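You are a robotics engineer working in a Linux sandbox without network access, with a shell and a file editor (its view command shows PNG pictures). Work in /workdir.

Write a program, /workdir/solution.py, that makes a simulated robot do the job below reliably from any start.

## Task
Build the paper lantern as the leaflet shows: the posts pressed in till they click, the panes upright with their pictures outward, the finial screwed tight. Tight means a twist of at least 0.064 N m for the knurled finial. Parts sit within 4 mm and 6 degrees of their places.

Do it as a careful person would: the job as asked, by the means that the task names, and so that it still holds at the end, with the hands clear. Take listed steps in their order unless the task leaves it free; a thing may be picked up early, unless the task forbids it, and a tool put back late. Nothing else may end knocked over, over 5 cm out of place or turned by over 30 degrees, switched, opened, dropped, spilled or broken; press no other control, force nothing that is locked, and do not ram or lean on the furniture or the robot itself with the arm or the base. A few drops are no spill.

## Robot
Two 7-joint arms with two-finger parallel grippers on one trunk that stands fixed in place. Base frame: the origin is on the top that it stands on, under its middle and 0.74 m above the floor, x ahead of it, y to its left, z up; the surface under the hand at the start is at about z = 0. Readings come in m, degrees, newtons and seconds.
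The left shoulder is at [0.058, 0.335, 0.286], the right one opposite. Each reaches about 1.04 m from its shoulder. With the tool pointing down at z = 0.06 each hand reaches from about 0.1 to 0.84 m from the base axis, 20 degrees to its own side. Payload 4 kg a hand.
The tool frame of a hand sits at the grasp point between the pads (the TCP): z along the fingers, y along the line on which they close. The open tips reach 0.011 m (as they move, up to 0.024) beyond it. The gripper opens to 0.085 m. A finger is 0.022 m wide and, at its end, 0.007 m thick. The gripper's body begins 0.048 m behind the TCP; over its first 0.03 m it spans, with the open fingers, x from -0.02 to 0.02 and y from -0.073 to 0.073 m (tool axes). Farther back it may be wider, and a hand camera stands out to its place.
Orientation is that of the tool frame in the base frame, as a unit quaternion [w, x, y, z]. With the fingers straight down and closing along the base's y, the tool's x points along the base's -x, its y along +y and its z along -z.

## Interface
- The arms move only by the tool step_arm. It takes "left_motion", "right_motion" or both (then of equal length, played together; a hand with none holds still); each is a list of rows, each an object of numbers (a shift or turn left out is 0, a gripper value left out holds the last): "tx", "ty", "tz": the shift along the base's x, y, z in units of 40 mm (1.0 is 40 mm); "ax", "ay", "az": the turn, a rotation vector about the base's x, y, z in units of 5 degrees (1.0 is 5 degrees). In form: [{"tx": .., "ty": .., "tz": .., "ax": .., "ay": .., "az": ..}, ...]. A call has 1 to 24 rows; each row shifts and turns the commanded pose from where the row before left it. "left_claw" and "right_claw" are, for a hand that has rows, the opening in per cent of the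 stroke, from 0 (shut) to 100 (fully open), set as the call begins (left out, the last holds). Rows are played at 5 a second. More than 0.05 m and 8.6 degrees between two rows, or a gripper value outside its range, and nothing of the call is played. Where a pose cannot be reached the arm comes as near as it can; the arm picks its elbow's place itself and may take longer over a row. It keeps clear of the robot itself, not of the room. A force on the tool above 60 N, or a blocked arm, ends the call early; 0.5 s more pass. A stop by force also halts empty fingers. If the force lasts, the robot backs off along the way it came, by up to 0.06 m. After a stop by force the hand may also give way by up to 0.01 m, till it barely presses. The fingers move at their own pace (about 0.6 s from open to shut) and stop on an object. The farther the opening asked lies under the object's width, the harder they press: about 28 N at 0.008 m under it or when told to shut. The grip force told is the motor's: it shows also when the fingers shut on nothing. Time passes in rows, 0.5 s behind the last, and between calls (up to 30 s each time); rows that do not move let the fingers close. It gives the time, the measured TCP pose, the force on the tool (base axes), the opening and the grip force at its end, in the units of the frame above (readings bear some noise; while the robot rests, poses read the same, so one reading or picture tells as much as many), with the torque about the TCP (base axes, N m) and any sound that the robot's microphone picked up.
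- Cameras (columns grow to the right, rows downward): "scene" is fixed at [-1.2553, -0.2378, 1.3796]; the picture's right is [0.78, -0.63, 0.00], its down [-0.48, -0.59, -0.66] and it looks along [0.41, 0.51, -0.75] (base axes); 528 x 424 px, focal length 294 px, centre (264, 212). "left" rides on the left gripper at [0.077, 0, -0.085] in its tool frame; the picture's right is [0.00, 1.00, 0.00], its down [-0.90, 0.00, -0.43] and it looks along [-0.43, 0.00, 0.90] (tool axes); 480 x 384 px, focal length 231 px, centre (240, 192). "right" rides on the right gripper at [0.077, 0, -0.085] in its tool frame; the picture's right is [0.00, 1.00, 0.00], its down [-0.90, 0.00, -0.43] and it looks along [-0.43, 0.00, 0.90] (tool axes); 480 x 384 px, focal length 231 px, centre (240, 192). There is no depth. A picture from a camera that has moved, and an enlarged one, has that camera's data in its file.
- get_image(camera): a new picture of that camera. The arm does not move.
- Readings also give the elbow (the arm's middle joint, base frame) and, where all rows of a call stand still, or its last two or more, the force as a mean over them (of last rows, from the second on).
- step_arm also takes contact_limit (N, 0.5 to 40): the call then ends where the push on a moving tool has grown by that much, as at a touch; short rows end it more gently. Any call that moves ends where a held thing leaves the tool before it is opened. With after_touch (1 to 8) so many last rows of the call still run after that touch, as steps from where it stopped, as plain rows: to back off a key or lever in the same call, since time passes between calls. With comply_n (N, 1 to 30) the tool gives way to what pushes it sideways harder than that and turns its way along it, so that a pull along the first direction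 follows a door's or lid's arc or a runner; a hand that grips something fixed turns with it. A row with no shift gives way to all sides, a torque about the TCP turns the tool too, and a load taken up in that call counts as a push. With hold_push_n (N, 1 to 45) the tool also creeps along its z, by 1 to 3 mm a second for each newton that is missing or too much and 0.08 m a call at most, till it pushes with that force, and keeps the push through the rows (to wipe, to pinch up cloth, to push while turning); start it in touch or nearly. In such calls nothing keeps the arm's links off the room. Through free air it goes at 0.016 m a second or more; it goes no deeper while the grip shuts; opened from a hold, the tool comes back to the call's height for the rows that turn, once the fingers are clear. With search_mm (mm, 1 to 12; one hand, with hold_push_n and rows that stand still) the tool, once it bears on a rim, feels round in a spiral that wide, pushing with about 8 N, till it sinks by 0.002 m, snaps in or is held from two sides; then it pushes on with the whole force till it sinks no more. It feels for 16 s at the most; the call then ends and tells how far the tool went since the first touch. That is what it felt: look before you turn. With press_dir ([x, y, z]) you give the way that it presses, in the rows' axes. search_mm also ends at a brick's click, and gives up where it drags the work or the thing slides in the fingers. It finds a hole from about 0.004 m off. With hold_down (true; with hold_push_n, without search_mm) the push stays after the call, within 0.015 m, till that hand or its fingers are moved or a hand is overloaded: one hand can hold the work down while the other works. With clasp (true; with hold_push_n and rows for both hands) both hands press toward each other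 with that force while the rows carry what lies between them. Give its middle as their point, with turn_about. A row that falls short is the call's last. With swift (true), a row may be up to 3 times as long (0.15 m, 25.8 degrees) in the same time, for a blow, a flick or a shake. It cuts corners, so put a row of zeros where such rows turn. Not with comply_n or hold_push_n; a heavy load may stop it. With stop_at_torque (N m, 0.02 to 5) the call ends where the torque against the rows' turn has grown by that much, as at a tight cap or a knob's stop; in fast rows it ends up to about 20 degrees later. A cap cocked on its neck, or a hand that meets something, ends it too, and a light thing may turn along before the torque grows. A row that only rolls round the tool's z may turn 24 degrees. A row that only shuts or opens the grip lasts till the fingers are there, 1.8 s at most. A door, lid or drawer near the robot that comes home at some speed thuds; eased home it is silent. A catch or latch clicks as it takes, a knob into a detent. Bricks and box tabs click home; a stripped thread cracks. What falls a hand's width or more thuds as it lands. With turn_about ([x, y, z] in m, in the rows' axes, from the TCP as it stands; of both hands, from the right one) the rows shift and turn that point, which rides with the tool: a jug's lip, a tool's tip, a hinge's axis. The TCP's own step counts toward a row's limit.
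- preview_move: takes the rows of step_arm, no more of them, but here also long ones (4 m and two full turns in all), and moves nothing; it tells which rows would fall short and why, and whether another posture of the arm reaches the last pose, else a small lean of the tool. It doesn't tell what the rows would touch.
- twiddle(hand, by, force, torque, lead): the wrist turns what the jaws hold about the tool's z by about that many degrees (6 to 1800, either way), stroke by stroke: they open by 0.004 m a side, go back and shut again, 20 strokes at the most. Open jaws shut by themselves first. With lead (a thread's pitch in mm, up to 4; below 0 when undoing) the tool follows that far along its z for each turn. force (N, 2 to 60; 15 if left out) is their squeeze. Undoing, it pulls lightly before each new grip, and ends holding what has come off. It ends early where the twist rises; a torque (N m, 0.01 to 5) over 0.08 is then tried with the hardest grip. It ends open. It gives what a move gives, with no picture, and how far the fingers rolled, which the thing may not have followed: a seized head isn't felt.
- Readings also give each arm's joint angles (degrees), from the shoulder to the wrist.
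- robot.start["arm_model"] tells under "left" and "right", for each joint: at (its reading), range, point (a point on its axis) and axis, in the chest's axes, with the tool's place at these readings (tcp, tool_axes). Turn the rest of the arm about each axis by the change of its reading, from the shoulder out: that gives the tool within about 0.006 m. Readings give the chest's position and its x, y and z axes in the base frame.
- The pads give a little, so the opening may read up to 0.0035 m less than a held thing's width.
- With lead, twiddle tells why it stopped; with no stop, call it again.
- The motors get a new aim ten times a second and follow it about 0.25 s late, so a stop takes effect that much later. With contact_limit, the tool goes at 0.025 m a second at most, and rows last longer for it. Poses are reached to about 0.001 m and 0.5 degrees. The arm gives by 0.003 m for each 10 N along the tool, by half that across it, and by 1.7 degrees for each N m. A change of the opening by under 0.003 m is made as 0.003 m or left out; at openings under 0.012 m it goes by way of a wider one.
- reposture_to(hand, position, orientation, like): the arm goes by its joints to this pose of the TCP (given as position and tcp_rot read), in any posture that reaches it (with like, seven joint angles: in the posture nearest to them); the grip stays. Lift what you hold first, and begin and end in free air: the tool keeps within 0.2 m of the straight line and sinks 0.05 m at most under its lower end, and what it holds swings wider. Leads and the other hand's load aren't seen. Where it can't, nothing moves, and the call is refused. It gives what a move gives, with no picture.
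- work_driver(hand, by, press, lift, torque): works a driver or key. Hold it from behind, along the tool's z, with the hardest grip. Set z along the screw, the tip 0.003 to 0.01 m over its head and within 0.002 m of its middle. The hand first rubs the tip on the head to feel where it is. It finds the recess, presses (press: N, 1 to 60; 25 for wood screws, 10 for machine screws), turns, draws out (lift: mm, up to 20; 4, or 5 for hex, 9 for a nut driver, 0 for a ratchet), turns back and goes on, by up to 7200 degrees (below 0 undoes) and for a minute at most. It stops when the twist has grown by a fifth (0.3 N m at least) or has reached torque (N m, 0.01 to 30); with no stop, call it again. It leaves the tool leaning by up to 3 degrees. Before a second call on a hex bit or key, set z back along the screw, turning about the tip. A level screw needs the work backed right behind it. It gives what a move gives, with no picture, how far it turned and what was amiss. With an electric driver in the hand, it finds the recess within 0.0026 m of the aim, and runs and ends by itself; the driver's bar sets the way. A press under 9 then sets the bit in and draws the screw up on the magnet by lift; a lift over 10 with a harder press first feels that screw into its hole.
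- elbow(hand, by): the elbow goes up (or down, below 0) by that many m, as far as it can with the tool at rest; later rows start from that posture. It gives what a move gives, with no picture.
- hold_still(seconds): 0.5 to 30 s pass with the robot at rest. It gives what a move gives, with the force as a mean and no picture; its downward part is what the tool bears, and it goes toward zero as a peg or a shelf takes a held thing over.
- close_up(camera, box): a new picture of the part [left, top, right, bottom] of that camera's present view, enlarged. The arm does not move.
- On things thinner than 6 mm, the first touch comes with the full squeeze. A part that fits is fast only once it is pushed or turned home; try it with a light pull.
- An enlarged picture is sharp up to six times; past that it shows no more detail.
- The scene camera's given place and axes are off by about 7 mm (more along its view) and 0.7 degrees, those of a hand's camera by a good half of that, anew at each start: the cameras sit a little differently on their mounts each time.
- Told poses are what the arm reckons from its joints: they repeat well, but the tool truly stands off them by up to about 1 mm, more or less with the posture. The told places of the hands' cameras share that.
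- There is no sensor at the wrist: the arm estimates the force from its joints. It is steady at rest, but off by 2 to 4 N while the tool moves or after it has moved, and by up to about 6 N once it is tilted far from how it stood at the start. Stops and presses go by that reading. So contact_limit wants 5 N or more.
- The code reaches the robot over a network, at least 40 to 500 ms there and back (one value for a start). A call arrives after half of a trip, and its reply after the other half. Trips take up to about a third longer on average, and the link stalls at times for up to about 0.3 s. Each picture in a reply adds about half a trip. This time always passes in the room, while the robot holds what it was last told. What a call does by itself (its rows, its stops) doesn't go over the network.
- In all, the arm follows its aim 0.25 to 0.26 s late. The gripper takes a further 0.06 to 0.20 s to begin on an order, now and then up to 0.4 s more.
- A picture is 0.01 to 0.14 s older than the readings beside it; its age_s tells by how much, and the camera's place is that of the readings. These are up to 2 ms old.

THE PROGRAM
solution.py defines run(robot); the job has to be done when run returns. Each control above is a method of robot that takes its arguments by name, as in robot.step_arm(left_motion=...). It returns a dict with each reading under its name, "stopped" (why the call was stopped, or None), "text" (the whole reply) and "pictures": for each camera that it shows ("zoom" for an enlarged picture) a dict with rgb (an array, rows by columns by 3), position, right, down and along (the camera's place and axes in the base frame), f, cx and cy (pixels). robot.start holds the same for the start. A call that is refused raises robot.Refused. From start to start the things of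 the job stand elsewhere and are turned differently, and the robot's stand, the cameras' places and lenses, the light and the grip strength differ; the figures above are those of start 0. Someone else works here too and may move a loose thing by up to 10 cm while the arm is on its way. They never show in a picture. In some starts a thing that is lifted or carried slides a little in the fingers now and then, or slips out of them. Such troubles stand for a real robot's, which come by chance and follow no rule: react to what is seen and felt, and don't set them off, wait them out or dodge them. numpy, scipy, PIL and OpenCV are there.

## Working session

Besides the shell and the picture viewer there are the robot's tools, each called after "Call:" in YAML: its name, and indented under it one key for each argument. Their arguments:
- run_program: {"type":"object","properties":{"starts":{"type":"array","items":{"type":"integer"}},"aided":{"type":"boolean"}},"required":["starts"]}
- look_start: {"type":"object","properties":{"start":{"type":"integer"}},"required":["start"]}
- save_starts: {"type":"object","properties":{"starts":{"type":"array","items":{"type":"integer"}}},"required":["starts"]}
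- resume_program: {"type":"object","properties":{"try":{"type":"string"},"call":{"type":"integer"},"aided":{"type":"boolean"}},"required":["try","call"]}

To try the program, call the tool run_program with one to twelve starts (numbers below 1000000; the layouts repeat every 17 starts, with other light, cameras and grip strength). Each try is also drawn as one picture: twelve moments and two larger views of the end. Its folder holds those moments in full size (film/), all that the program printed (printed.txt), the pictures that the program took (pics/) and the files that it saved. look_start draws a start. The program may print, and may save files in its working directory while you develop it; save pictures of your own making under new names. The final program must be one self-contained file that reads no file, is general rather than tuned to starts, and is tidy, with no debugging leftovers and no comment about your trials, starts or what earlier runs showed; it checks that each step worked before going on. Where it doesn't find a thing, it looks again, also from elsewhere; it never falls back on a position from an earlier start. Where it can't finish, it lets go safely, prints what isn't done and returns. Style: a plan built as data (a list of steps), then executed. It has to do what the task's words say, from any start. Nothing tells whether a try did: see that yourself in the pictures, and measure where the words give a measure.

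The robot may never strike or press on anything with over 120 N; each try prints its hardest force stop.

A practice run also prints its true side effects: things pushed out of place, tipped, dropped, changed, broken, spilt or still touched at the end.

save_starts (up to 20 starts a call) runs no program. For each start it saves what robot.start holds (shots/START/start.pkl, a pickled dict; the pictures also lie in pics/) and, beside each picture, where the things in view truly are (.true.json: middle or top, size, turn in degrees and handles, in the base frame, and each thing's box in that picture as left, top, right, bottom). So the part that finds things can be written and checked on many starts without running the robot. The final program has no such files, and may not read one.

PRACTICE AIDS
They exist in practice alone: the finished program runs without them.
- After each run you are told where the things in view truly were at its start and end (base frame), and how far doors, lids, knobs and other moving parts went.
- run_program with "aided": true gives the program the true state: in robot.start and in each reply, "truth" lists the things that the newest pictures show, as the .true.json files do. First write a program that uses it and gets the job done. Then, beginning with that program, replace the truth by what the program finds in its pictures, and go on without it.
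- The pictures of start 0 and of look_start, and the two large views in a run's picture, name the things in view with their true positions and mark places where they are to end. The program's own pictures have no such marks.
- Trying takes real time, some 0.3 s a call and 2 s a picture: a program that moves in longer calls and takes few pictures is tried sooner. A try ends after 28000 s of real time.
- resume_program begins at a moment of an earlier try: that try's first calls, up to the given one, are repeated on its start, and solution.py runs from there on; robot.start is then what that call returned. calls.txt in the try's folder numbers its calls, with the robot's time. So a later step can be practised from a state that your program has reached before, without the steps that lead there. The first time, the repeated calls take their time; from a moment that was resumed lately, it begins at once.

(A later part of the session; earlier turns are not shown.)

View /workdir/runs/002_start1/pics/000_right.png

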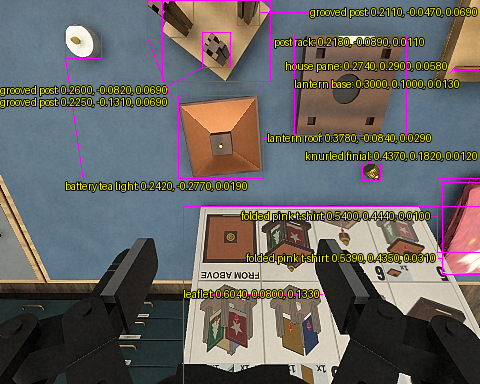

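View /workdir/runs/002_start1/pics/000_left.png

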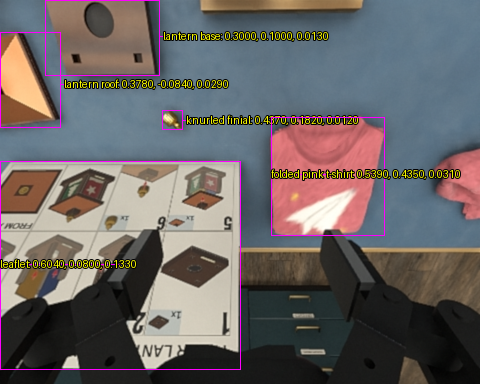

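View /workdir/runs/002_start1/pics/000_scene.png

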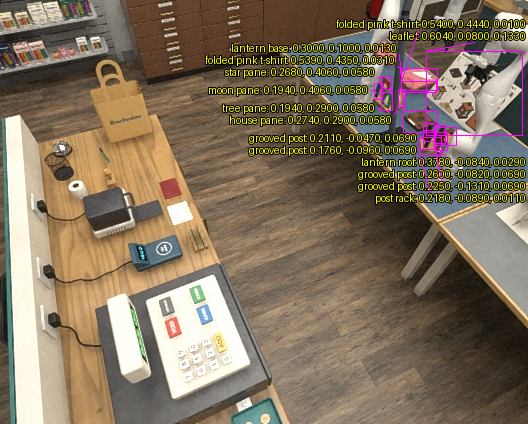

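```bash
cd /workdir; cat > tab.py <<'E'
import json,pickle,sys
for s in range(17):
    T={}
    th=json.load(open(f'shots/{s}/pics/000_scene.true.json'))['things']
    d=pickle.load(open(f'shots/{s}/start.pkl','rb'))
    print('START',s,'L',d['left_position'],'R',d['right_position'],'chest',d['chest position'], 'sh', d['arm_model']['left']['point'][0], 'f',d['pictures']['left']['f'],d['pictures']['right']['f'],d['pictures']['scene']['f'])
    for t in sorted(th,key=lambda t:t['name']):
        print('   %-22s'%t['name'],t['centre'],t['size'],t['yaw'],t['tilt'],t['foot_top_z'], {k:v for k,v in t.items() if k not in('name','centre','size','yaw','tilt','foot_top_z','box')} or '')
E
python3 tab.py
```

```text
START 0 L [0.4098, 0.598, 0.2881] R [0.3759, 0.0024, 0.2497] chest [-0.0001, -0.0, 0.2857] sh [0.06, 0.33, -0.1283] f 231.3 231.3 293.6
   battery tea light      [0.337, 0.007, 0.019] [0.038, 0.038, 0.038] 74.0 0 [0.0, 0.038] 
   folded pink t-shirt    [0.689, 0.209, 0.031] [0.189, 0.229, 0.021] 46.0 0 [0.021, 0.042] 
   grooved post           [0.075, 0.158, 0.069] [0.018, 0.018, 0.118] -120.0 0 [0.01, 0.128] 
   grooved post           [0.127, 0.128, 0.069] [0.018, 0.018, 0.118] -120.0 0 [0.01, 0.128] 
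   grooved post           [0.045, 0.106, 0.069] [0.018, 0.018, 0.118] -120.0 0 [0.01, 0.128] 
   grooved post           [0.097, 0.076, 0.069] [0.018, 0.018, 0.118] -120.0 0 [0.01, 0.128] 
   house pane             [0.323, 0.294, 0.058] [0.079, 0.002, 0.104] -157.0 3 [0.006, 0.11] 
   knurled finial         [0.209, -0.229, 0.012] [0.024, 0.024, 0.032] 171.0 90 [0.0, 0.024] 
   lantern base           [0.283, 0.141, 0.013] [0.132, 0.132, 0.026] -135.0 0 [0.0, 0.026] 
   lantern roof           [0.211, -0.069, 0.029] [0.124, 0.124, 0.057] -117.0 0 [0.0, 0.057] 
   leaflet                [0.483, -0.087, 0.133] [0.42, 0.193, 0.265] -135.0 0 [0.0, 0.265] 
   moon pane              [0.398, 0.413, 0.058] [0.079, 0.002, 0.104] -157.0 3 [0.006, 0.11] 
   pane rack              [0.359, 0.356, 0.011] [0.216, 0.116, 0.022] -157.0 0 [0.0, 0.022] 
   post rack              [0.086, 0.117, 0.011] [0.104, 0.104, 0.022] -120.0 0 [0.0, 0.022] 
   star pane              [0.427, 0.345, 0.058] [0.079, 0.002, 0.104] -157.0 3 [0.006, 0.11] 
   tree pane              [0.291, 0.368, 0.058] [0.079, 0.002, 0.104] -157.0 3 [0.006, 0.11] 
START 1 L [0.4562, 0.295, 0.3202] R [0.3721, -0.0573, 0.31] chest [0.0001, -0.0002, 0.2857] sh [0.06, 0.33, -0.1283] f 231.3 231.3 365.3
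   battery tea light      [0.242, -0.277, 0.019] [0.038, 0.038, 0.038] 176.0 0 [0.0, 0.038] 
   folded pink t-shirt    [0.539, 0.435, 0.031] [0.189, 0.229, 0.021] 91.0 0 [0.021, 0.042] 
   folded pink t-shirt    [0.54, 0.444, 0.01] [0.189, 0.229, 0.021] 89.0 0 [-0.002, 0.022] 
   grooved post           [0.211, -0.047, 0.069] [0.018, 0.018, 0.118] -126.0 0 [0.01, 0.128] 
   grooved post           [0.26, -0.082, 0.069] [0.018, 0.018, 0.118] -126.0 0 [0.01, 0.128] 
   grooved post           [0.176, -0.096, 0.069] [0.018, 0.018, 0.118] -126.0 0 [0.01, 0.128] 
   grooved post           [0.225, -0.131, 0.069] [0.018, 0.018, 0.118] -126.0 0 [0.01, 0.128] 
   house pane             [0.274, 0.29, 0.058] [0.079, 0.002, 0.104] -90.0 3 [0.006, 0.11] 
   knurled finial         [0.437, 0.182, 0.012] [0.024, 0.024, 0.032] 46.0 90 [0.0, 0.024] 
   lantern base           [0.3, 0.1, 0.013] [0.132, 0.132, 0.026] -90.0 0 [0.0, 0.026] 
   lantern roof           [0.378, -0.084, 0.029] [0.124, 0.124, 0.057] -174.0 0 [0.0, 0.057] 
   leaflet                [0.604, 0.08, 0.133] [0.42, 0.193, 0.265] -90.0 0 [0.0, 0.265] 
   moon pane              [0.194, 0.406, 0.058] [0.079, 0.002, 0.104] -90.0 3 [0.006, 0.11] 
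   post rack              [0.218, -0.089, 0.011] [0.104, 0.104, 0.022] -126.0 0 [0.0, 0.022] 
   star pane              [0.268, 0.406, 0.058] [0.079, 0.002, 0.104] -90.0 3 [0.006, 0.11] 
   tree pane              [0.194, 0.29, 0.058] [0.079, 0.002, 0.104] -90.0 3 [0.006, 0.11] 
START 2 L [0.539, 0.0681, 0.3506] R [0.4572, -0.2943, 0.2597] chest [-0.0001, 0.0, 0.2859] sh [0.06, 0.33, -0.1283] f 231.3 231.3 284.3
   battery tea light      [0.421, -0.313, 0.019] [0.038, 0.038, 0.038] 31.0 0 [0.0, 0.038] 
   folded pink t-shirt    [0.539, 0.335, 0.031] [0.189, 0.229, 0.021] 91.0 0 [0.021, 0.042] 
   folded pink t-shirt    [0.54, 0.344, 0.01] [0.189, 0.229, 0.021] 89.0 0 [-0.002, 0.022] 
   grooved post           [0.196, -0.26, 0.069] [0.018, 0.018, 0.118] -67.0 0 [0.01, 0.128] 
   grooved post           [0.251, -0.236, 0.069] [0.018, 0.018, 0.118] -67.0 0 [0.01, 0.128] 
   grooved post           [0.22, -0.315, 0.069] [0.018, 0.018, 0.118] -67.0 0 [0.01, 0.128] 
   grooved post           [0.275, -0.291, 0.069] [0.018, 0.018, 0.118] -67.0 0 [0.01, 0.128] 
   house pane             [0.337, 0.229, 0.058] [0.079, 0.002, 0.104] -75.0 3 [0.006, 0.11] 
   knurled finial         [0.43, 0.017, 0.012] [0.024, 0.024, 0.032] 55.0 90 [0.0, 0.024] 
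   lantern base           [0.3, 0.0, 0.013] [0.132, 0.132, 0.026] -90.0 0 [0.0, 0.026] 
   lantern roof           [0.405, -0.2, 0.029] [0.124, 0.124, 0.057] -90.0 0 [0.0, 0.057] 
   leaflet                [0.604, -0.02, 0.133] [0.42, 0.193, 0.265] -90.0 0 [0.0, 0.265] 
   moon pane              [0.23, 0.32, 0.058] [0.079, 0.002, 0.104] -75.0 3 [0.006, 0.11] 
   post rack              [0.236, -0.275, 0.011] [0.104, 0.104, 0.022] -67.0 0 [0.0, 0.022] 
   star pane              [0.301, 0.34, 0.058] [0.079, 0.002, 0.104] -75.0 3 [0.006, 0.11] 
   tree pane              [0.26, 0.208, 0.058] [0.079, 0.002, 0.104] -75.0 3 [0.006, 0.11] 
START 3 L [0.4171, 0.1935, 0.3417] R [0.4879, -0.2398, 0.3137] chest [-0.0001, -0.0, 0.2858] sh [0.06, 0.33, -0.1283] f 231.3 231.3 287.4
   folded pink t-shirt    [0.539, 0.335, 0.031] [0.189, 0.229, 0.021] 91.0 0 [0.021, 0.042] 
   folded pink t-shirt    [0.54, 0.344, 0.01] [0.189, 0.229, 0.021] 89.0 0 [-0.002, 0.022] 
   grooved post           [0.177, -0.227, 0.069] [0.018, 0.018, 0.118] -103.0 0 [0.01, 0.128] 
   grooved post           [0.235, -0.241, 0.069] [0.018, 0.018, 0.118] -103.0 0 [0.01, 0.128] 
   grooved post           [0.163, -0.286, 0.069] [0.018, 0.018, 0.118] -103.0 0 [0.01, 0.128] 
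   grooved post           [0.222, -0.299, 0.069] [0.018, 0.018, 0.118] -103.0 0 [0.01, 0.128] 
   house pane             [0.364, 0.22, 0.058] [0.079, 0.002, 0.104] -94.0 3 [0.006, 0.11] 
   knurled finial         [0.407, -0.074, 0.012] [0.024, 0.024, 0.032] -117.0 90 [0.0, 0.024] 
   lantern base           [0.3, 0.0, 0.013] [0.132, 0.132, 0.026] -90.0 0 [0.0, 0.026] 
   lantern roof           [0.366, -0.213, 0.029] [0.124, 0.124, 0.057] -105.0 0 [0.0, 0.057] 
   leaflet                [0.604, -0.02, 0.133] [0.42, 0.193, 0.265] -90.0 0 [0.0, 0.265] 
   moon pane              [0.291, 0.341, 0.058] [0.079, 0.002, 0.104] -94.0 3 [0.006, 0.11] 
   pane rack              [0.324, 0.28, 0.011] [0.216, 0.116, 0.022] -94.0 0 [0.0, 0.022] 
   post rack              [0.199, -0.263, 0.011] [0.104, 0.104, 0.022] -103.0 0 [0.0, 0.022] 
   star pane              [0.365, 0.336, 0.058] [0.079, 0.002, 0.104] -94.0 3 [0.006, 0.11] 
   tree pane              [0.284, 0.225, 0.058] [0.079, 0.002, 0.104] -94.0 3 [0.006, 0.11] 
START 4 L [0.5424, 0.0398, 0.3072] R [0.4394, -0.3201, 0.2973] chest [0.0002, -0.0, 0.2857] sh [0.06, 0.33, -0.1283] f 231.3 231.3 367.7
   battery tea light      [0.424, -0.031, 0.019] [0.038, 0.038, 0.038] 100.0 0 [0.0, 0.038] 
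   folded pink t-shirt    [0.539, 0.335, 0.031] [0.189, 0.229, 0.021] 91.0 0 [0.021, 0.042] 
   folded pink t-shirt    [0.54, 0.344, 0.01] [0.189, 0.229, 0.021] 89.0 0 [-0.002, 0.022] 
   grooved post           [0.239, -0.281, 0.069] [0.018, 0.018, 0.118] -83.0 0 [0.01, 0.128] 
   grooved post           [0.299, -0.274, 0.069] [0.018, 0.018, 0.118] -83.0 0 [0.01, 0.128] 
   grooved post           [0.246, -0.34, 0.069] [0.018, 0.018, 0.118] -83.0 0 [0.01, 0.128] 
   grooved post           [0.306, -0.333, 0.069] [0.018, 0.018, 0.118] -83.0 0 [0.01, 0.128] 
   house pane             [0.262, 0.181, 0.058] [0.079, 0.002, 0.104] -85.0 3 [0.006, 0.11] 
   lantern base           [0.3, 0.0, 0.013] [0.132, 0.132, 0.026] -90.0 0 [0.0, 0.026] 
   lantern roof           [0.414, -0.256, 0.029] [0.124, 0.124, 0.057] -87.0 0 [0.0, 0.057] 
   leaflet                [0.604, -0.02, 0.133] [0.42, 0.193, 0.265] -90.0 0 [0.0, 0.265] 
   moon pane              [0.172, 0.289, 0.058] [0.079, 0.002, 0.104] -85.0 3 [0.006, 0.11] 
   post rack              [0.272, -0.307, 0.011] [0.104, 0.104, 0.022] -83.0 0 [0.0, 0.022] 
   star pane              [0.246, 0.296, 0.058] [0.079, 0.002, 0.104] -85.0 3 [0.006, 0.11] 
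   teal pen cap           [0.501, -0.674, 0.036] [0.017, 0.019, 0.048] 90.0 0 [0.012, 0.061] 
   tree pane              [0.182, 0.174, 0.058] [0.079, 0.002, 0.104] -85.0 3 [0.006, 0.11] 
START 5 L [0.5425, 0.0293, 0.3009] R [0.4935, -0.4607, 0.3425] chest [0.0, -0.0, 0.2858] sh [0.06, 0.33, -0.1283] f 231.3 231.3 350.7
   battery tea light      [0.253, -0.354, 0.019] [0.038, 0.038, 0.038] -79.0 0 [0.0, 0.038] 
   brass ring             [0.56, -0.674, 0.016] [0.019, 0.019, 0.008] 90.0 0 [0.012, 0.02] 
   folded pink t-shirt    [0.539, 0.335, 0.031] [0.189, 0.229, 0.021] 91.0 0 [0.021, 0.042] 
   folded pink t-shirt    [0.54, 0.344, 0.01] [0.189, 0.229, 0.021] 89.0 0 [-0.002, 0.022] 
   grooved post           [0.219, -0.247, 0.069] [0.018, 0.018, 0.118] -122.0 0 [0.01, 0.128] 
   grooved post           [0.269, -0.279, 0.069] [0.018, 0.018, 0.118] -122.0 0 [0.01, 0.128] 
   house pane             [0.264, 0.187, 0.058] [0.079, 0.002, 0.104] -101.0 3 [0.006, 0.11] 
   lantern base           [0.3, 0.0, 0.013] [0.132, 0.132, 0.026] -90.0 0 [0.0, 0.026] 
   lantern roof           [0.417, -0.19, 0.029] [0.124, 0.124, 0.057] 179.0 0 [0.0, 0.057] 
   leaflet                [0.593, -0.025, 0.133] [0.42, 0.193, 0.265] -90.0 0 [0.0, 0.265] 
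   moon pane              [0.208, 0.316, 0.058] [0.079, 0.002, 0.104] -101.0 3 [0.006, 0.11] 
   peg board              [0.53, -0.7, 0.012] [0.096, 0.11, 0.024] 90.0 0 [0.0, 0.024] 
   star pane              [0.281, 0.302, 0.058] [0.079, 0.002, 0.104] -101.0 3 [0.006, 0.11] 
   teal pen cap           [0.501, -0.674, 0.036] [0.017, 0.019, 0.048] 90.0 0 [0.012, 0.061] 
   tree pane              [0.186, 0.202, 0.058] [0.079, 0.002, 0.104] -101.0 3 [0.006, 0.11] 
START 6 L [0.4333, 0.1534, 0.296] R [0.4162, -0.195, 0.3256] chest [-0.0002, -0.0002, 0.2859] sh [0.06, 0.33, -0.1283] f 231.3 231.3 284.8
   battery tea light      [0.181, -0.292, 0.019] [0.038, 0.038, 0.038] 179.0 0 [0.0, 0.038] 
   folded pink t-shirt    [0.489, 0.385, 0.031] [0.189, 0.229, 0.021] 91.0 0 [0.021, 0.042] 
   folded pink t-shirt    [0.49, 0.393, 0.01] [0.189, 0.229, 0.021] 89.0 0 [-0.002, 0.022] 
   grooved post           [0.059, -0.129, 0.069] [0.018, 0.018, 0.118] -73.0 0 [0.01, 0.128] 
   grooved post           [0.077, -0.186, 0.069] [0.018, 0.018, 0.118] -73.0 0 [0.01, 0.128] 
   grooved post           [0.134, -0.168, 0.069] [0.018, 0.018, 0.118] -73.0 0 [0.01, 0.128] 
   house pane             [0.277, 0.242, 0.058] [0.079, 0.002, 0.104] -98.0 3 [0.006, 0.11] 
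   knurled finial         [0.366, 0.077, 0.012] [0.024, 0.024, 0.032] -53.0 90 [0.0, 0.024] 
   lantern base           [0.25, 0.05, 0.013] [0.132, 0.132, 0.026] -90.0 0 [0.0, 0.026] 
   lantern roof           [0.35, -0.175, 0.029] [0.124, 0.124, 0.057] -80.0 0 [0.0, 0.057] 
   leaflet                [0.554, 0.03, 0.133] [0.42, 0.193, 0.265] -90.0 0 [0.0, 0.265] 
   moon pane              [0.214, 0.368, 0.058] [0.079, 0.002, 0.104] -98.0 3 [0.006, 0.11] 
   pane rack              [0.243, 0.306, 0.011] [0.216, 0.116, 0.022] -98.0 0 [0.0, 0.022] 
   star pane              [0.288, 0.358, 0.058] [0.079, 0.002, 0.104] -98.0 3 [0.006, 0.11] 
   tree pane              [0.198, 0.253, 0.058] [0.079, 0.002, 0.104] -98.0 3 [0.006, 0.11] 
START 7 L [0.4435, 0.1205, 0.3176] R [0.482, -0.2502, 0.2686] chest [0.0001, 0.0001, 0.2858] sh [0.06, 0.33, -0.1283] f 231.3 231.3 288.9
   battery tea light      [0.38, -0.123, 0.019] [0.038, 0.038, 0.038] 150.0 0 [0.0, 0.038] 
   folded pink t-shirt    [0.539, 0.335, 0.031] [0.189, 0.229, 0.021] 91.0 0 [0.021, 0.042] 
   folded pink t-shirt    [0.54, 0.344, 0.01] [0.189, 0.229, 0.021] 89.0 0 [-0.002, 0.022] 
   grooved post           [0.253, -0.238, 0.069] [0.018, 0.018, 0.118] -107.0 0 [0.01, 0.128] 
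   grooved post           [0.31, -0.256, 0.069] [0.018, 0.018, 0.118] -107.0 0 [0.01, 0.128] 
   grooved post           [0.235, -0.295, 0.069] [0.018, 0.018, 0.118] -107.0 0 [0.01, 0.128] 
   grooved post           [0.292, -0.313, 0.069] [0.018, 0.018, 0.118] -107.0 0 [0.01, 0.128] 
   house pane             [0.344, 0.221, 0.058] [0.079, 0.002, 0.104] -58.0 3 [0.006, 0.11] 
   lantern base           [0.3, 0.0, 0.013] [0.132, 0.132, 0.026] -90.0 0 [0.0, 0.026] 
   lantern roof           [0.424, -0.25, 0.029] [0.124, 0.124, 0.057] -83.0 0 [0.0, 0.057] 
   leaflet                [0.604, -0.02, 0.133] [0.42, 0.193, 0.265] -90.0 0 [0.0, 0.265] 
   pane rack              [0.277, 0.248, 0.011] [0.216, 0.116, 0.022] -58.0 0 [0.0, 0.022] 
   post rack              [0.272, -0.275, 0.011] [0.104, 0.104, 0.022] -107.0 0 [0.0, 0.022] 
   star pane              [0.278, 0.317, 0.058] [0.079, 0.002, 0.104] -58.0 3 [0.006, 0.11] 
   tree pane              [0.276, 0.179, 0.058] [0.079, 0.002, 0.104] -58.0 3 [0.006, 0.11] 
START 8 L [0.4042, 0.2175, 0.2893] R [0.4315, -0.1589, 0.2885] chest [0.0001, 0.0001, 0.2858] sh [0.06, 0.33, -0.1283] f 231.3 231.3 302.5
   battery tea light      [0.323, -0.302, 0.019] [0.038, 0.038, 0.038] -164.0 0 [0.0, 0.038] 
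   folded pink t-shirt    [0.539, 0.435, 0.031] [0.189, 0.229, 0.021] 91.0 0 [0.021, 0.042] 
   grooved post           [0.249, -0.11, 0.069] [0.018, 0.018, 0.118] -83.0 0 [0.01, 0.128] 
   grooved post           [0.309, -0.103, 0.069] [0.018, 0.018, 0.118] -83.0 0 [0.01, 0.128] 
   grooved post           [0.256, -0.17, 0.069] [0.018, 0.018, 0.118] -83.0 0 [0.01, 0.128] 
   grooved post           [0.315, -0.163, 0.069] [0.018, 0.018, 0.118] -83.0 0 [0.01, 0.128] 
   house pane             [0.325, 0.282, 0.058] [0.079, 0.002, 0.104] -108.0 3 [0.006, 0.11] 
   knurled finial         [0.32, -0.016, 0.012] [0.024, 0.024, 0.032] 34.0 90 [0.0, 0.024] 
   lantern base           [0.3, 0.1, 0.013] [0.132, 0.132, 0.026] -90.0 0 [0.0, 0.026] 
   lantern roof           [0.422, -0.115, 0.029] [0.124, 0.124, 0.057] -88.0 0 [0.0, 0.057] 
   leaflet                [0.604, 0.08, 0.133] [0.42, 0.193, 0.265] -90.0 0 [0.0, 0.265] 
   moon pane              [0.284, 0.417, 0.058] [0.079, 0.002, 0.104] -108.0 3 [0.006, 0.11] 
   pane rack              [0.302, 0.351, 0.011] [0.216, 0.116, 0.022] -108.0 0 [0.0, 0.022] 
   post rack              [0.282, -0.137, 0.011] [0.104, 0.104, 0.022] -83.0 0 [0.0, 0.022] 
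   star pane              [0.355, 0.395, 0.058] [0.079, 0.002, 0.104] -108.0 3 [0.006, 0.11] 
   tree pane              [0.249, 0.307, 0.058] [0.079, 0.002, 0.104] -108.0 3 [0.006, 0.11] 
START 9 L [0.5369, -0.0872, 0.2728] R [0.4618, -0.5948, 0.2459] chest [-0.0, -0.0001, 0.286] sh [0.06, 0.33, -0.1283] f 231.3 231.3 283.2
   battery tea light      [0.423, -0.183, 0.019] [0.038, 0.038, 0.038] 80.0 0 [0.0, 0.038] 
   brass ring             [0.56, -0.774, 0.016] [0.019, 0.019, 0.008] 90.0 0 [0.012, 0.02] 
   folded pink t-shirt    [0.539, 0.235, 0.031] [0.189, 0.229, 0.021] 91.0 0 [0.021, 0.042] 
   grooved post           [0.201, -0.294, 0.069] [0.018, 0.018, 0.118] -63.0 0 [0.01, 0.128] 
   grooved post           [0.254, -0.267, 0.069] [0.018, 0.018, 0.118] -63.0 0 [0.01, 0.128] 
   grooved post           [0.228, -0.347, 0.069] [0.018, 0.018, 0.118] -63.0 0 [0.01, 0.128] 
   grooved post           [0.281, -0.32, 0.069] [0.018, 0.018, 0.118] -63.0 0 [0.01, 0.128] 
   house pane             [0.26, 0.105, 0.058] [0.079, 0.002, 0.104] -64.0 3 [0.006, 0.11] 
   lantern base           [0.3, -0.1, 0.013] [0.132, 0.132, 0.026] -90.0 0 [0.0, 0.026] 
   lantern roof           [0.413, -0.332, 0.029] [0.124, 0.124, 0.057] -170.0 0 [0.0, 0.057] 
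   leaflet                [0.604, -0.12, 0.133] [0.42, 0.193, 0.265] -90.0 0 [0.0, 0.265] 
   moon pane              [0.137, 0.174, 0.058] [0.079, 0.002, 0.104] -64.0 3 [0.006, 0.11] 
   peg board              [0.53, -0.8, 0.012] [0.096, 0.11, 0.024] 90.0 0 [0.0, 0.024] 
   star pane              [0.204, 0.207, 0.058] [0.079, 0.002, 0.104] -64.0 3 [0.006, 0.11] 
   teal pen cap           [0.501, -0.774, 0.036] [0.017, 0.019, 0.048] 90.0 0 [0.012, 0.061] 
   tree pane              [0.189, 0.07, 0.058] [0.079, 0.002, 0.104] -64.0 3 [0.006, 0.11] 
START 10 L [0.3921, 0.2399, 0.3296] R [0.4399, -0.135, 0.3263] chest [0.0001, -0.0001, 0.2857] sh [0.06, 0.33, -0.1283] f 231.3 231.3 491.6
   battery tea light      [0.446, -0.02, 0.019] [0.038, 0.038, 0.038] 62.0 0 [0.0, 0.038] 
   folded pink t-shirt    [0.539, 0.335, 0.031] [0.189, 0.229, 0.021] 91.0 0 [0.021, 0.042] 
   folded pink t-shirt    [0.54, 0.344, 0.01] [0.189, 0.229, 0.021] 89.0 0 [-0.002, 0.022] 
   grooved post           [0.252, -0.141, 0.069] [0.018, 0.018, 0.118] -110.0 0 [0.01, 0.128] 
   grooved post           [0.308, -0.161, 0.069] [0.018, 0.018, 0.118] -110.0 0 [0.01, 0.128] 
   grooved post           [0.231, -0.197, 0.069] [0.018, 0.018, 0.118] -110.0 0 [0.01, 0.128] 
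   grooved post           [0.288, -0.217, 0.069] [0.018, 0.018, 0.118] -110.0 0 [0.01, 0.128] 
   house pane             [0.284, 0.212, 0.058] [0.079, 0.002, 0.104] -74.0 3 [0.006, 0.11] 
   lantern base           [0.3, 0.0, 0.013] [0.132, 0.132, 0.026] -90.0 0 [0.0, 0.026] 
   lantern roof           [0.42, -0.251, 0.029] [0.124, 0.124, 0.057] -89.0 0 [0.0, 0.057] 
   leaflet                [0.604, -0.02, 0.133] [0.42, 0.193, 0.265] -90.0 0 [0.0, 0.265] 
   moon pane              [0.175, 0.301, 0.058] [0.079, 0.002, 0.104] -74.0 3 [0.006, 0.11] 
   pane rack              [0.227, 0.255, 0.011] [0.216, 0.116, 0.022] -74.0 0 [0.0, 0.022] 
   post rack              [0.27, -0.179, 0.011] [0.104, 0.104, 0.022] -110.0 0 [0.0, 0.022] 
   star pane              [0.246, 0.321, 0.058] [0.079, 0.002, 0.104] -74.0 3 [0.006, 0.11] 
   tree pane              [0.207, 0.189, 0.058] [0.079, 0.002, 0.104] -74.0 3 [0.006, 0.11] 
START 11 L [0.4827, 0.2502, 0.3313] R [0.3632, -0.0988, 0.3448] chest [0.0001, 0.0001, 0.2857] sh [0.06, 0.33, -0.1283] f 231.3 231.3 267.7
   battery tea light      [0.195, 0.117, 0.019] [0.038, 0.038, 0.038] -164.0 0 [0.0, 0.038] 
   folded pink t-shirt    [0.539, 0.335, 0.031] [0.189, 0.229, 0.021] 91.0 0 [0.021, 0.042] 
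   folded pink t-shirt    [0.54, 0.344, 0.01] [0.189, 0.229, 0.021] 89.0 0 [-0.002, 0.022] 
   grooved post           [0.162, -0.122, 0.069] [0.018, 0.018, 0.118] -78.0 0 [0.01, 0.128] 
   grooved post           [0.221, -0.11, 0.069] [0.018, 0.018, 0.118] -78.0 0 [0.01, 0.128] 
   grooved post           [0.175, -0.181, 0.069] [0.018, 0.018, 0.118] -78.0 0 [0.01, 0.128] 
   grooved post           [0.234, -0.168, 0.069] [0.018, 0.018, 0.118] -78.0 0 [0.01, 0.128] 
   house pane             [0.321, 0.25, 0.058] [0.079, 0.002, 0.104] -67.0 3 [0.006, 0.11] 
   knurled finial         [0.436, 0.02, 0.012] [0.024, 0.024, 0.032] -177.0 90 [0.0, 0.024] 
   lantern base           [0.3, 0.0, 0.013] [0.132, 0.132, 0.026] -90.0 0 [0.0, 0.026] 
   lantern roof           [0.411, -0.245, 0.029] [0.124, 0.124, 0.057] -162.0 0 [0.0, 0.057] 
   leaflet                [0.604, -0.02, 0.133] [0.42, 0.193, 0.265] -90.0 0 [0.0, 0.265] 
   pane rack              [0.259, 0.287, 0.011] [0.216, 0.116, 0.022] -67.0 0 [0.0, 0.022] 
   post rack              [0.198, -0.145, 0.011] [0.104, 0.104, 0.022] -78.0 0 [0.0, 0.022] 
   star pane              [0.27, 0.354, 0.058] [0.079, 0.002, 0.104] -67.0 3 [0.006, 0.11] 
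   tree pane              [0.247, 0.219, 0.058] [0.079, 0.002, 0.104] -67.0 3 [0.006, 0.11] 
START 12 L [0.4451, 0.4417, 0.3162] R [0.3759, 0.003, 0.3133] chest [0.0001, 0.0, 0.2858] sh [0.06, 0.33, -0.1283] f 231.3 231.3 292.3
   folded pink t-shirt    [0.539, 0.435, 0.031] [0.189, 0.229, 0.021] 91.0 0 [0.021, 0.042] 
   folded pink t-shirt    [0.54, 0.443, 0.01] [0.189, 0.229, 0.021] 89.0 0 [-0.002, 0.022] 
   grooved post           [0.123, -0.08, 0.069] [0.018, 0.018, 0.118] -62.0 0 [0.01, 0.128] 
   grooved post           [0.151, -0.133, 0.069] [0.018, 0.018, 0.118] -62.0 0 [0.01, 0.128] 
   grooved post           [0.204, -0.105, 0.069] [0.018, 0.018, 0.118] -62.0 0 [0.01, 0.128] 
   house pane             [0.324, 0.256, 0.058] [0.079, 0.002, 0.104] -94.0 3 [0.006, 0.11] 
   knurled finial         [0.459, 0.114, 0.012] [0.024, 0.024, 0.032] -163.0 90 [0.0, 0.024] 
   lantern base           [0.3, 0.1, 0.013] [0.132, 0.132, 0.026] -90.0 0 [0.0, 0.026] 
   lantern roof           [0.402, -0.109, 0.029] [0.124, 0.124, 0.057] -88.0 0 [0.0, 0.057] 
   leaflet                [0.604, 0.08, 0.133] [0.42, 0.193, 0.265] -90.0 0 [0.0, 0.265] 
   moon pane              [0.251, 0.378, 0.058] [0.079, 0.002, 0.104] -94.0 3 [0.006, 0.11] 
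   pane rack              [0.285, 0.317, 0.011] [0.216, 0.116, 0.022] -94.0 0 [0.0, 0.022] 
   post rack              [0.163, -0.093, 0.011] [0.104, 0.104, 0.022] -62.0 0 [0.0, 0.022] 
   star pane              [0.326, 0.373, 0.058] [0.079, 0.002, 0.104] -94.0 3 [0.006, 0.11] 
   tree pane              [0.244, 0.262, 0.058] [0.079, 0.002, 0.104] -94.0 3 [0.006, 0.11] 
START 13 L [0.4271, 0.4494, 0.3445] R [0.3744, 0.0388, 0.3477] chest [-0.0, 0.0001, 0.2857] sh [0.06, 0.33, -0.1283] f 231.3 231.3 315.7
   battery tea light      [0.37, 0.046, 0.019] [0.038, 0.038, 0.038] -123.0 0 [0.0, 0.038] 
   folded pink t-shirt    [0.489, 0.435, 0.031] [0.189, 0.229, 0.021] 91.0 0 [0.021, 0.042] 
   folded pink t-shirt    [0.49, 0.443, 0.01] [0.189, 0.229, 0.021] 89.0 0 [-0.002, 0.022] 
   grooved post           [0.157, -0.019, 0.069] [0.018, 0.018, 0.118] -118.0 0 [0.01, 0.128] 
   grooved post           [0.21, -0.047, 0.069] [0.018, 0.018, 0.118] -118.0 0 [0.01, 0.128] 
   grooved post           [0.129, -0.072, 0.069] [0.018, 0.018, 0.118] -118.0 0 [0.01, 0.128] 
   grooved post           [0.182, -0.1, 0.069] [0.018, 0.018, 0.118] -118.0 0 [0.01, 0.128] 
   house pane             [0.231, 0.298, 0.058] [0.079, 0.002, 0.104] -107.0 3 [0.006, 0.11] 
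   knurled finial         [0.379, 0.119, 0.012] [0.024, 0.024, 0.032] -10.0 90 [0.0, 0.024] 
   lantern base           [0.25, 0.1, 0.013] [0.132, 0.132, 0.026] -90.0 0 [0.0, 0.026] 
   lantern roof           [0.334, -0.174, 0.029] [0.124, 0.124, 0.057] -88.0 0 [0.0, 0.057] 
   leaflet                [0.554, 0.08, 0.133] [0.42, 0.193, 0.265] -90.0 0 [0.0, 0.265] 
   pane rack              [0.206, 0.366, 0.011] [0.216, 0.116, 0.022] -107.0 0 [0.0, 0.022] 
   post rack              [0.169, -0.06, 0.011] [0.104, 0.104, 0.022] -118.0 0 [0.0, 0.022] 
   star pane              [0.259, 0.411, 0.058] [0.079, 0.002, 0.104] -107.0 3 [0.006, 0.11] 
   tree pane              [0.154, 0.321, 0.058] [0.079, 0.002, 0.104] -107.0 3 [0.006, 0.11] 
START 14 L [0.451, 0.0923, 0.2729] R [0.4525, -0.3008, 0.3085] chest [0.0001, 0.0001, 0.2858] sh [0.06, 0.33, -0.1283] f 231.3 231.3 311.1
   folded pink t-shirt    [0.539, 0.335, 0.031] [0.189, 0.229, 0.021] 91.0 0 [0.021, 0.042] 
   folded pink t-shirt    [0.54, 0.344, 0.01] [0.189, 0.229, 0.021] 89.0 0 [-0.002, 0.022] 
   grooved post           [0.258, -0.25, 0.069] [0.018, 0.018, 0.118] -95.0 0 [0.01, 0.128] 
   grooved post           [0.317, -0.256, 0.069] [0.018, 0.018, 0.118] -95.0 0 [0.01, 0.128] 
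   grooved post           [0.252, -0.31, 0.069] [0.018, 0.018, 0.118] -95.0 0 [0.01, 0.128] 
   grooved post           [0.312, -0.316, 0.069] [0.018, 0.018, 0.118] -95.0 0 [0.01, 0.128] 
   lantern base           [0.3, 0.0, 0.013] [0.132, 0.132, 0.026] -90.0 0 [0.0, 0.026] 
   lantern roof           [0.42, -0.187, 0.029] [0.124, 0.124, 0.057] -89.0 0 [0.0, 0.057] 
   leaflet                [0.604, -0.02, 0.133] [0.42, 0.193, 0.265] -90.0 0 [0.0, 0.265] 
   pane rack              [0.253, 0.249, 0.011] [0.216, 0.116, 0.022] -125.0 0 [0.0, 0.022] 
   post rack              [0.285, -0.283, 0.011] [0.104, 0.104, 0.022] -95.0 0 [0.0, 0.022] 
   star pane              [0.317, 0.275, 0.058] [0.079, 0.002, 0.104] -125.0 3 [0.006, 0.11] 
START 15 L [0.3717, -0.057, 0.3484] R [0.4345, -0.5654, 0.2807] chest [-0.0001, -0.0001, 0.2857] sh [0.06, 0.33, -0.1283] f 231.3 231.3 300.8
   battery tea light      [0.39, -0.076, 0.019] [0.038, 0.038, 0.038] 7.0 0 [0.0, 0.038] 
   brass ring             [0.56, -0.874, 0.016] [0.019, 0.019, 0.008] 90.0 0 [0.012, 0.02] 
   folded pink t-shirt    [0.539, 0.135, 0.031] [0.189, 0.229, 0.021] 91.0 0 [0.021, 0.042] 
   grooved post           [0.258, -0.369, 0.069] [0.018, 0.018, 0.118] -110.0 0 [0.01, 0.128] 
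   grooved post           [0.314, -0.39, 0.069] [0.018, 0.018, 0.118] -110.0 0 [0.01, 0.128] 
   grooved post           [0.237, -0.425, 0.069] [0.018, 0.018, 0.118] -110.0 0 [0.01, 0.128] 
   grooved post           [0.293, -0.446, 0.069] [0.018, 0.018, 0.118] -110.0 0 [0.01, 0.128] 
   house pane             [0.187, -0.068, 0.058] [0.079, 0.002, 0.104] -122.0 3 [0.006, 0.11] 
   knurled finial         [0.284, -0.596, 0.012] [0.024, 0.024, 0.032] -95.0 90 [0.0, 0.024] 
   lantern base           [0.3, -0.2, 0.013] [0.132, 0.132, 0.026] -90.0 0 [0.0, 0.026] 
   lantern roof           [0.43, -0.446, 0.029] [0.124, 0.124, 0.057] -89.0 0 [0.0, 0.057] 
   leaflet                [0.604, -0.22, 0.133] [0.42, 0.193, 0.265] -90.0 0 [0.0, 0.265] 
   pane rack              [0.182, 0.004, 0.011] [0.216, 0.116, 0.022] -122.0 0 [0.0, 0.022] 
   post rack              [0.275, -0.408, 0.011] [0.104, 0.104, 0.022] -110.0 0 [0.0, 0.022] 
   star pane              [0.244, 0.033, 0.058] [0.079, 0.002, 0.104] -122.0 3 [0.006, 0.11] 
   teal pen cap           [0.501, -0.874, 0.036] [0.017, 0.019, 0.048] 90.0 0 [0.012, 0.061] 
START 16 L [0.3749, 0.0273, 0.277] R [0.3927, -0.3755, 0.3334] chest [0.0001, 0.0001, 0.2856] sh [0.06, 0.33, -0.1283] f 231.3 231.3 283.8
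   battery tea light      [0.46, 0.009, 0.019] [0.038, 0.038, 0.038] 78.0 0 [0.0, 0.038] 
   folded pink t-shirt    [0.539, 0.285, 0.031] [0.189, 0.229, 0.021] 91.0 0 [0.021, 0.042] 
   folded pink t-shirt    [0.54, 0.294, 0.01] [0.189, 0.229, 0.021] 89.0 0 [-0.002, 0.022] 
   grooved post           [0.158, -0.34, 0.069] [0.018, 0.018, 0.118] -58.0 0 [0.01, 0.128] 
   grooved post           [0.209, -0.308, 0.069] [0.018, 0.018, 0.118] -58.0 0 [0.01, 0.128] 
   grooved post           [0.241, -0.358, 0.069] [0.018, 0.018, 0.118] -58.0 0 [0.01, 0.128] 
   house pane             [0.274, 0.146, 0.058] [0.079, 0.002, 0.104] -87.0 3 [0.006, 0.11] 
   lantern base           [0.3, -0.05, 0.013] [0.132, 0.132, 0.026] -90.0 0 [0.0, 0.026] 
   lantern roof           [0.385, -0.231, 0.029] [0.124, 0.124, 0.057] -109.0 0 [0.0, 0.057] 
   leaflet                [0.604, -0.07, 0.133] [0.42, 0.193, 0.265] -90.0 0 [0.0, 0.265] 
   moon pane              [0.187, 0.257, 0.058] [0.079, 0.002, 0.104] -87.0 3 [0.006, 0.11] 
   pane rack              [0.227, 0.201, 0.011] [0.216, 0.116, 0.022] -87.0 0 [0.0, 0.022] 
   post rack              [0.2, -0.349, 0.011] [0.104, 0.104, 0.022] -58.0 0 [0.0, 0.022] 
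   star pane              [0.261, 0.261, 0.058] [0.079, 0.002, 0.104] -87.0 3 [0.006, 0.11] 
   tree pane              [0.194, 0.141, 0.058] [0.079, 0.002, 0.104] -87.0 3 [0.006, 0.11] 
```

```bash
cd /workdir; mkdir -p my; cat > mont.py <<'E'
import pickle,numpy as np,cv2
for k,ss in enumerate([range(0,6),range(6,12),range(12,17)]):
    rows=[]
    for s in ss:
        d=pickle.load(open(f'shots/{s}/start.pkl','rb'))
        ims=[d['pictures'][c]['rgb'] for c in('left','right')]
        im=np.hstack([cv2.rotate(i,cv2.ROTATE_180) for i in ims]).copy()
        cv2.putText(im,str(s),(5,30),0,1,(255,255,0),2)
        rows.append(im)
    while len(rows)<6: rows.append(np.zeros_like(rows[0]))
    M=np.vstack([np.hstack(rows[i:i+2]) for i in(0,2,4)])
    cv2.imwrite(f'my/m{k}.png',M[:,:,::-1])
E
python3 mont.py
```

```text
(no output)
```

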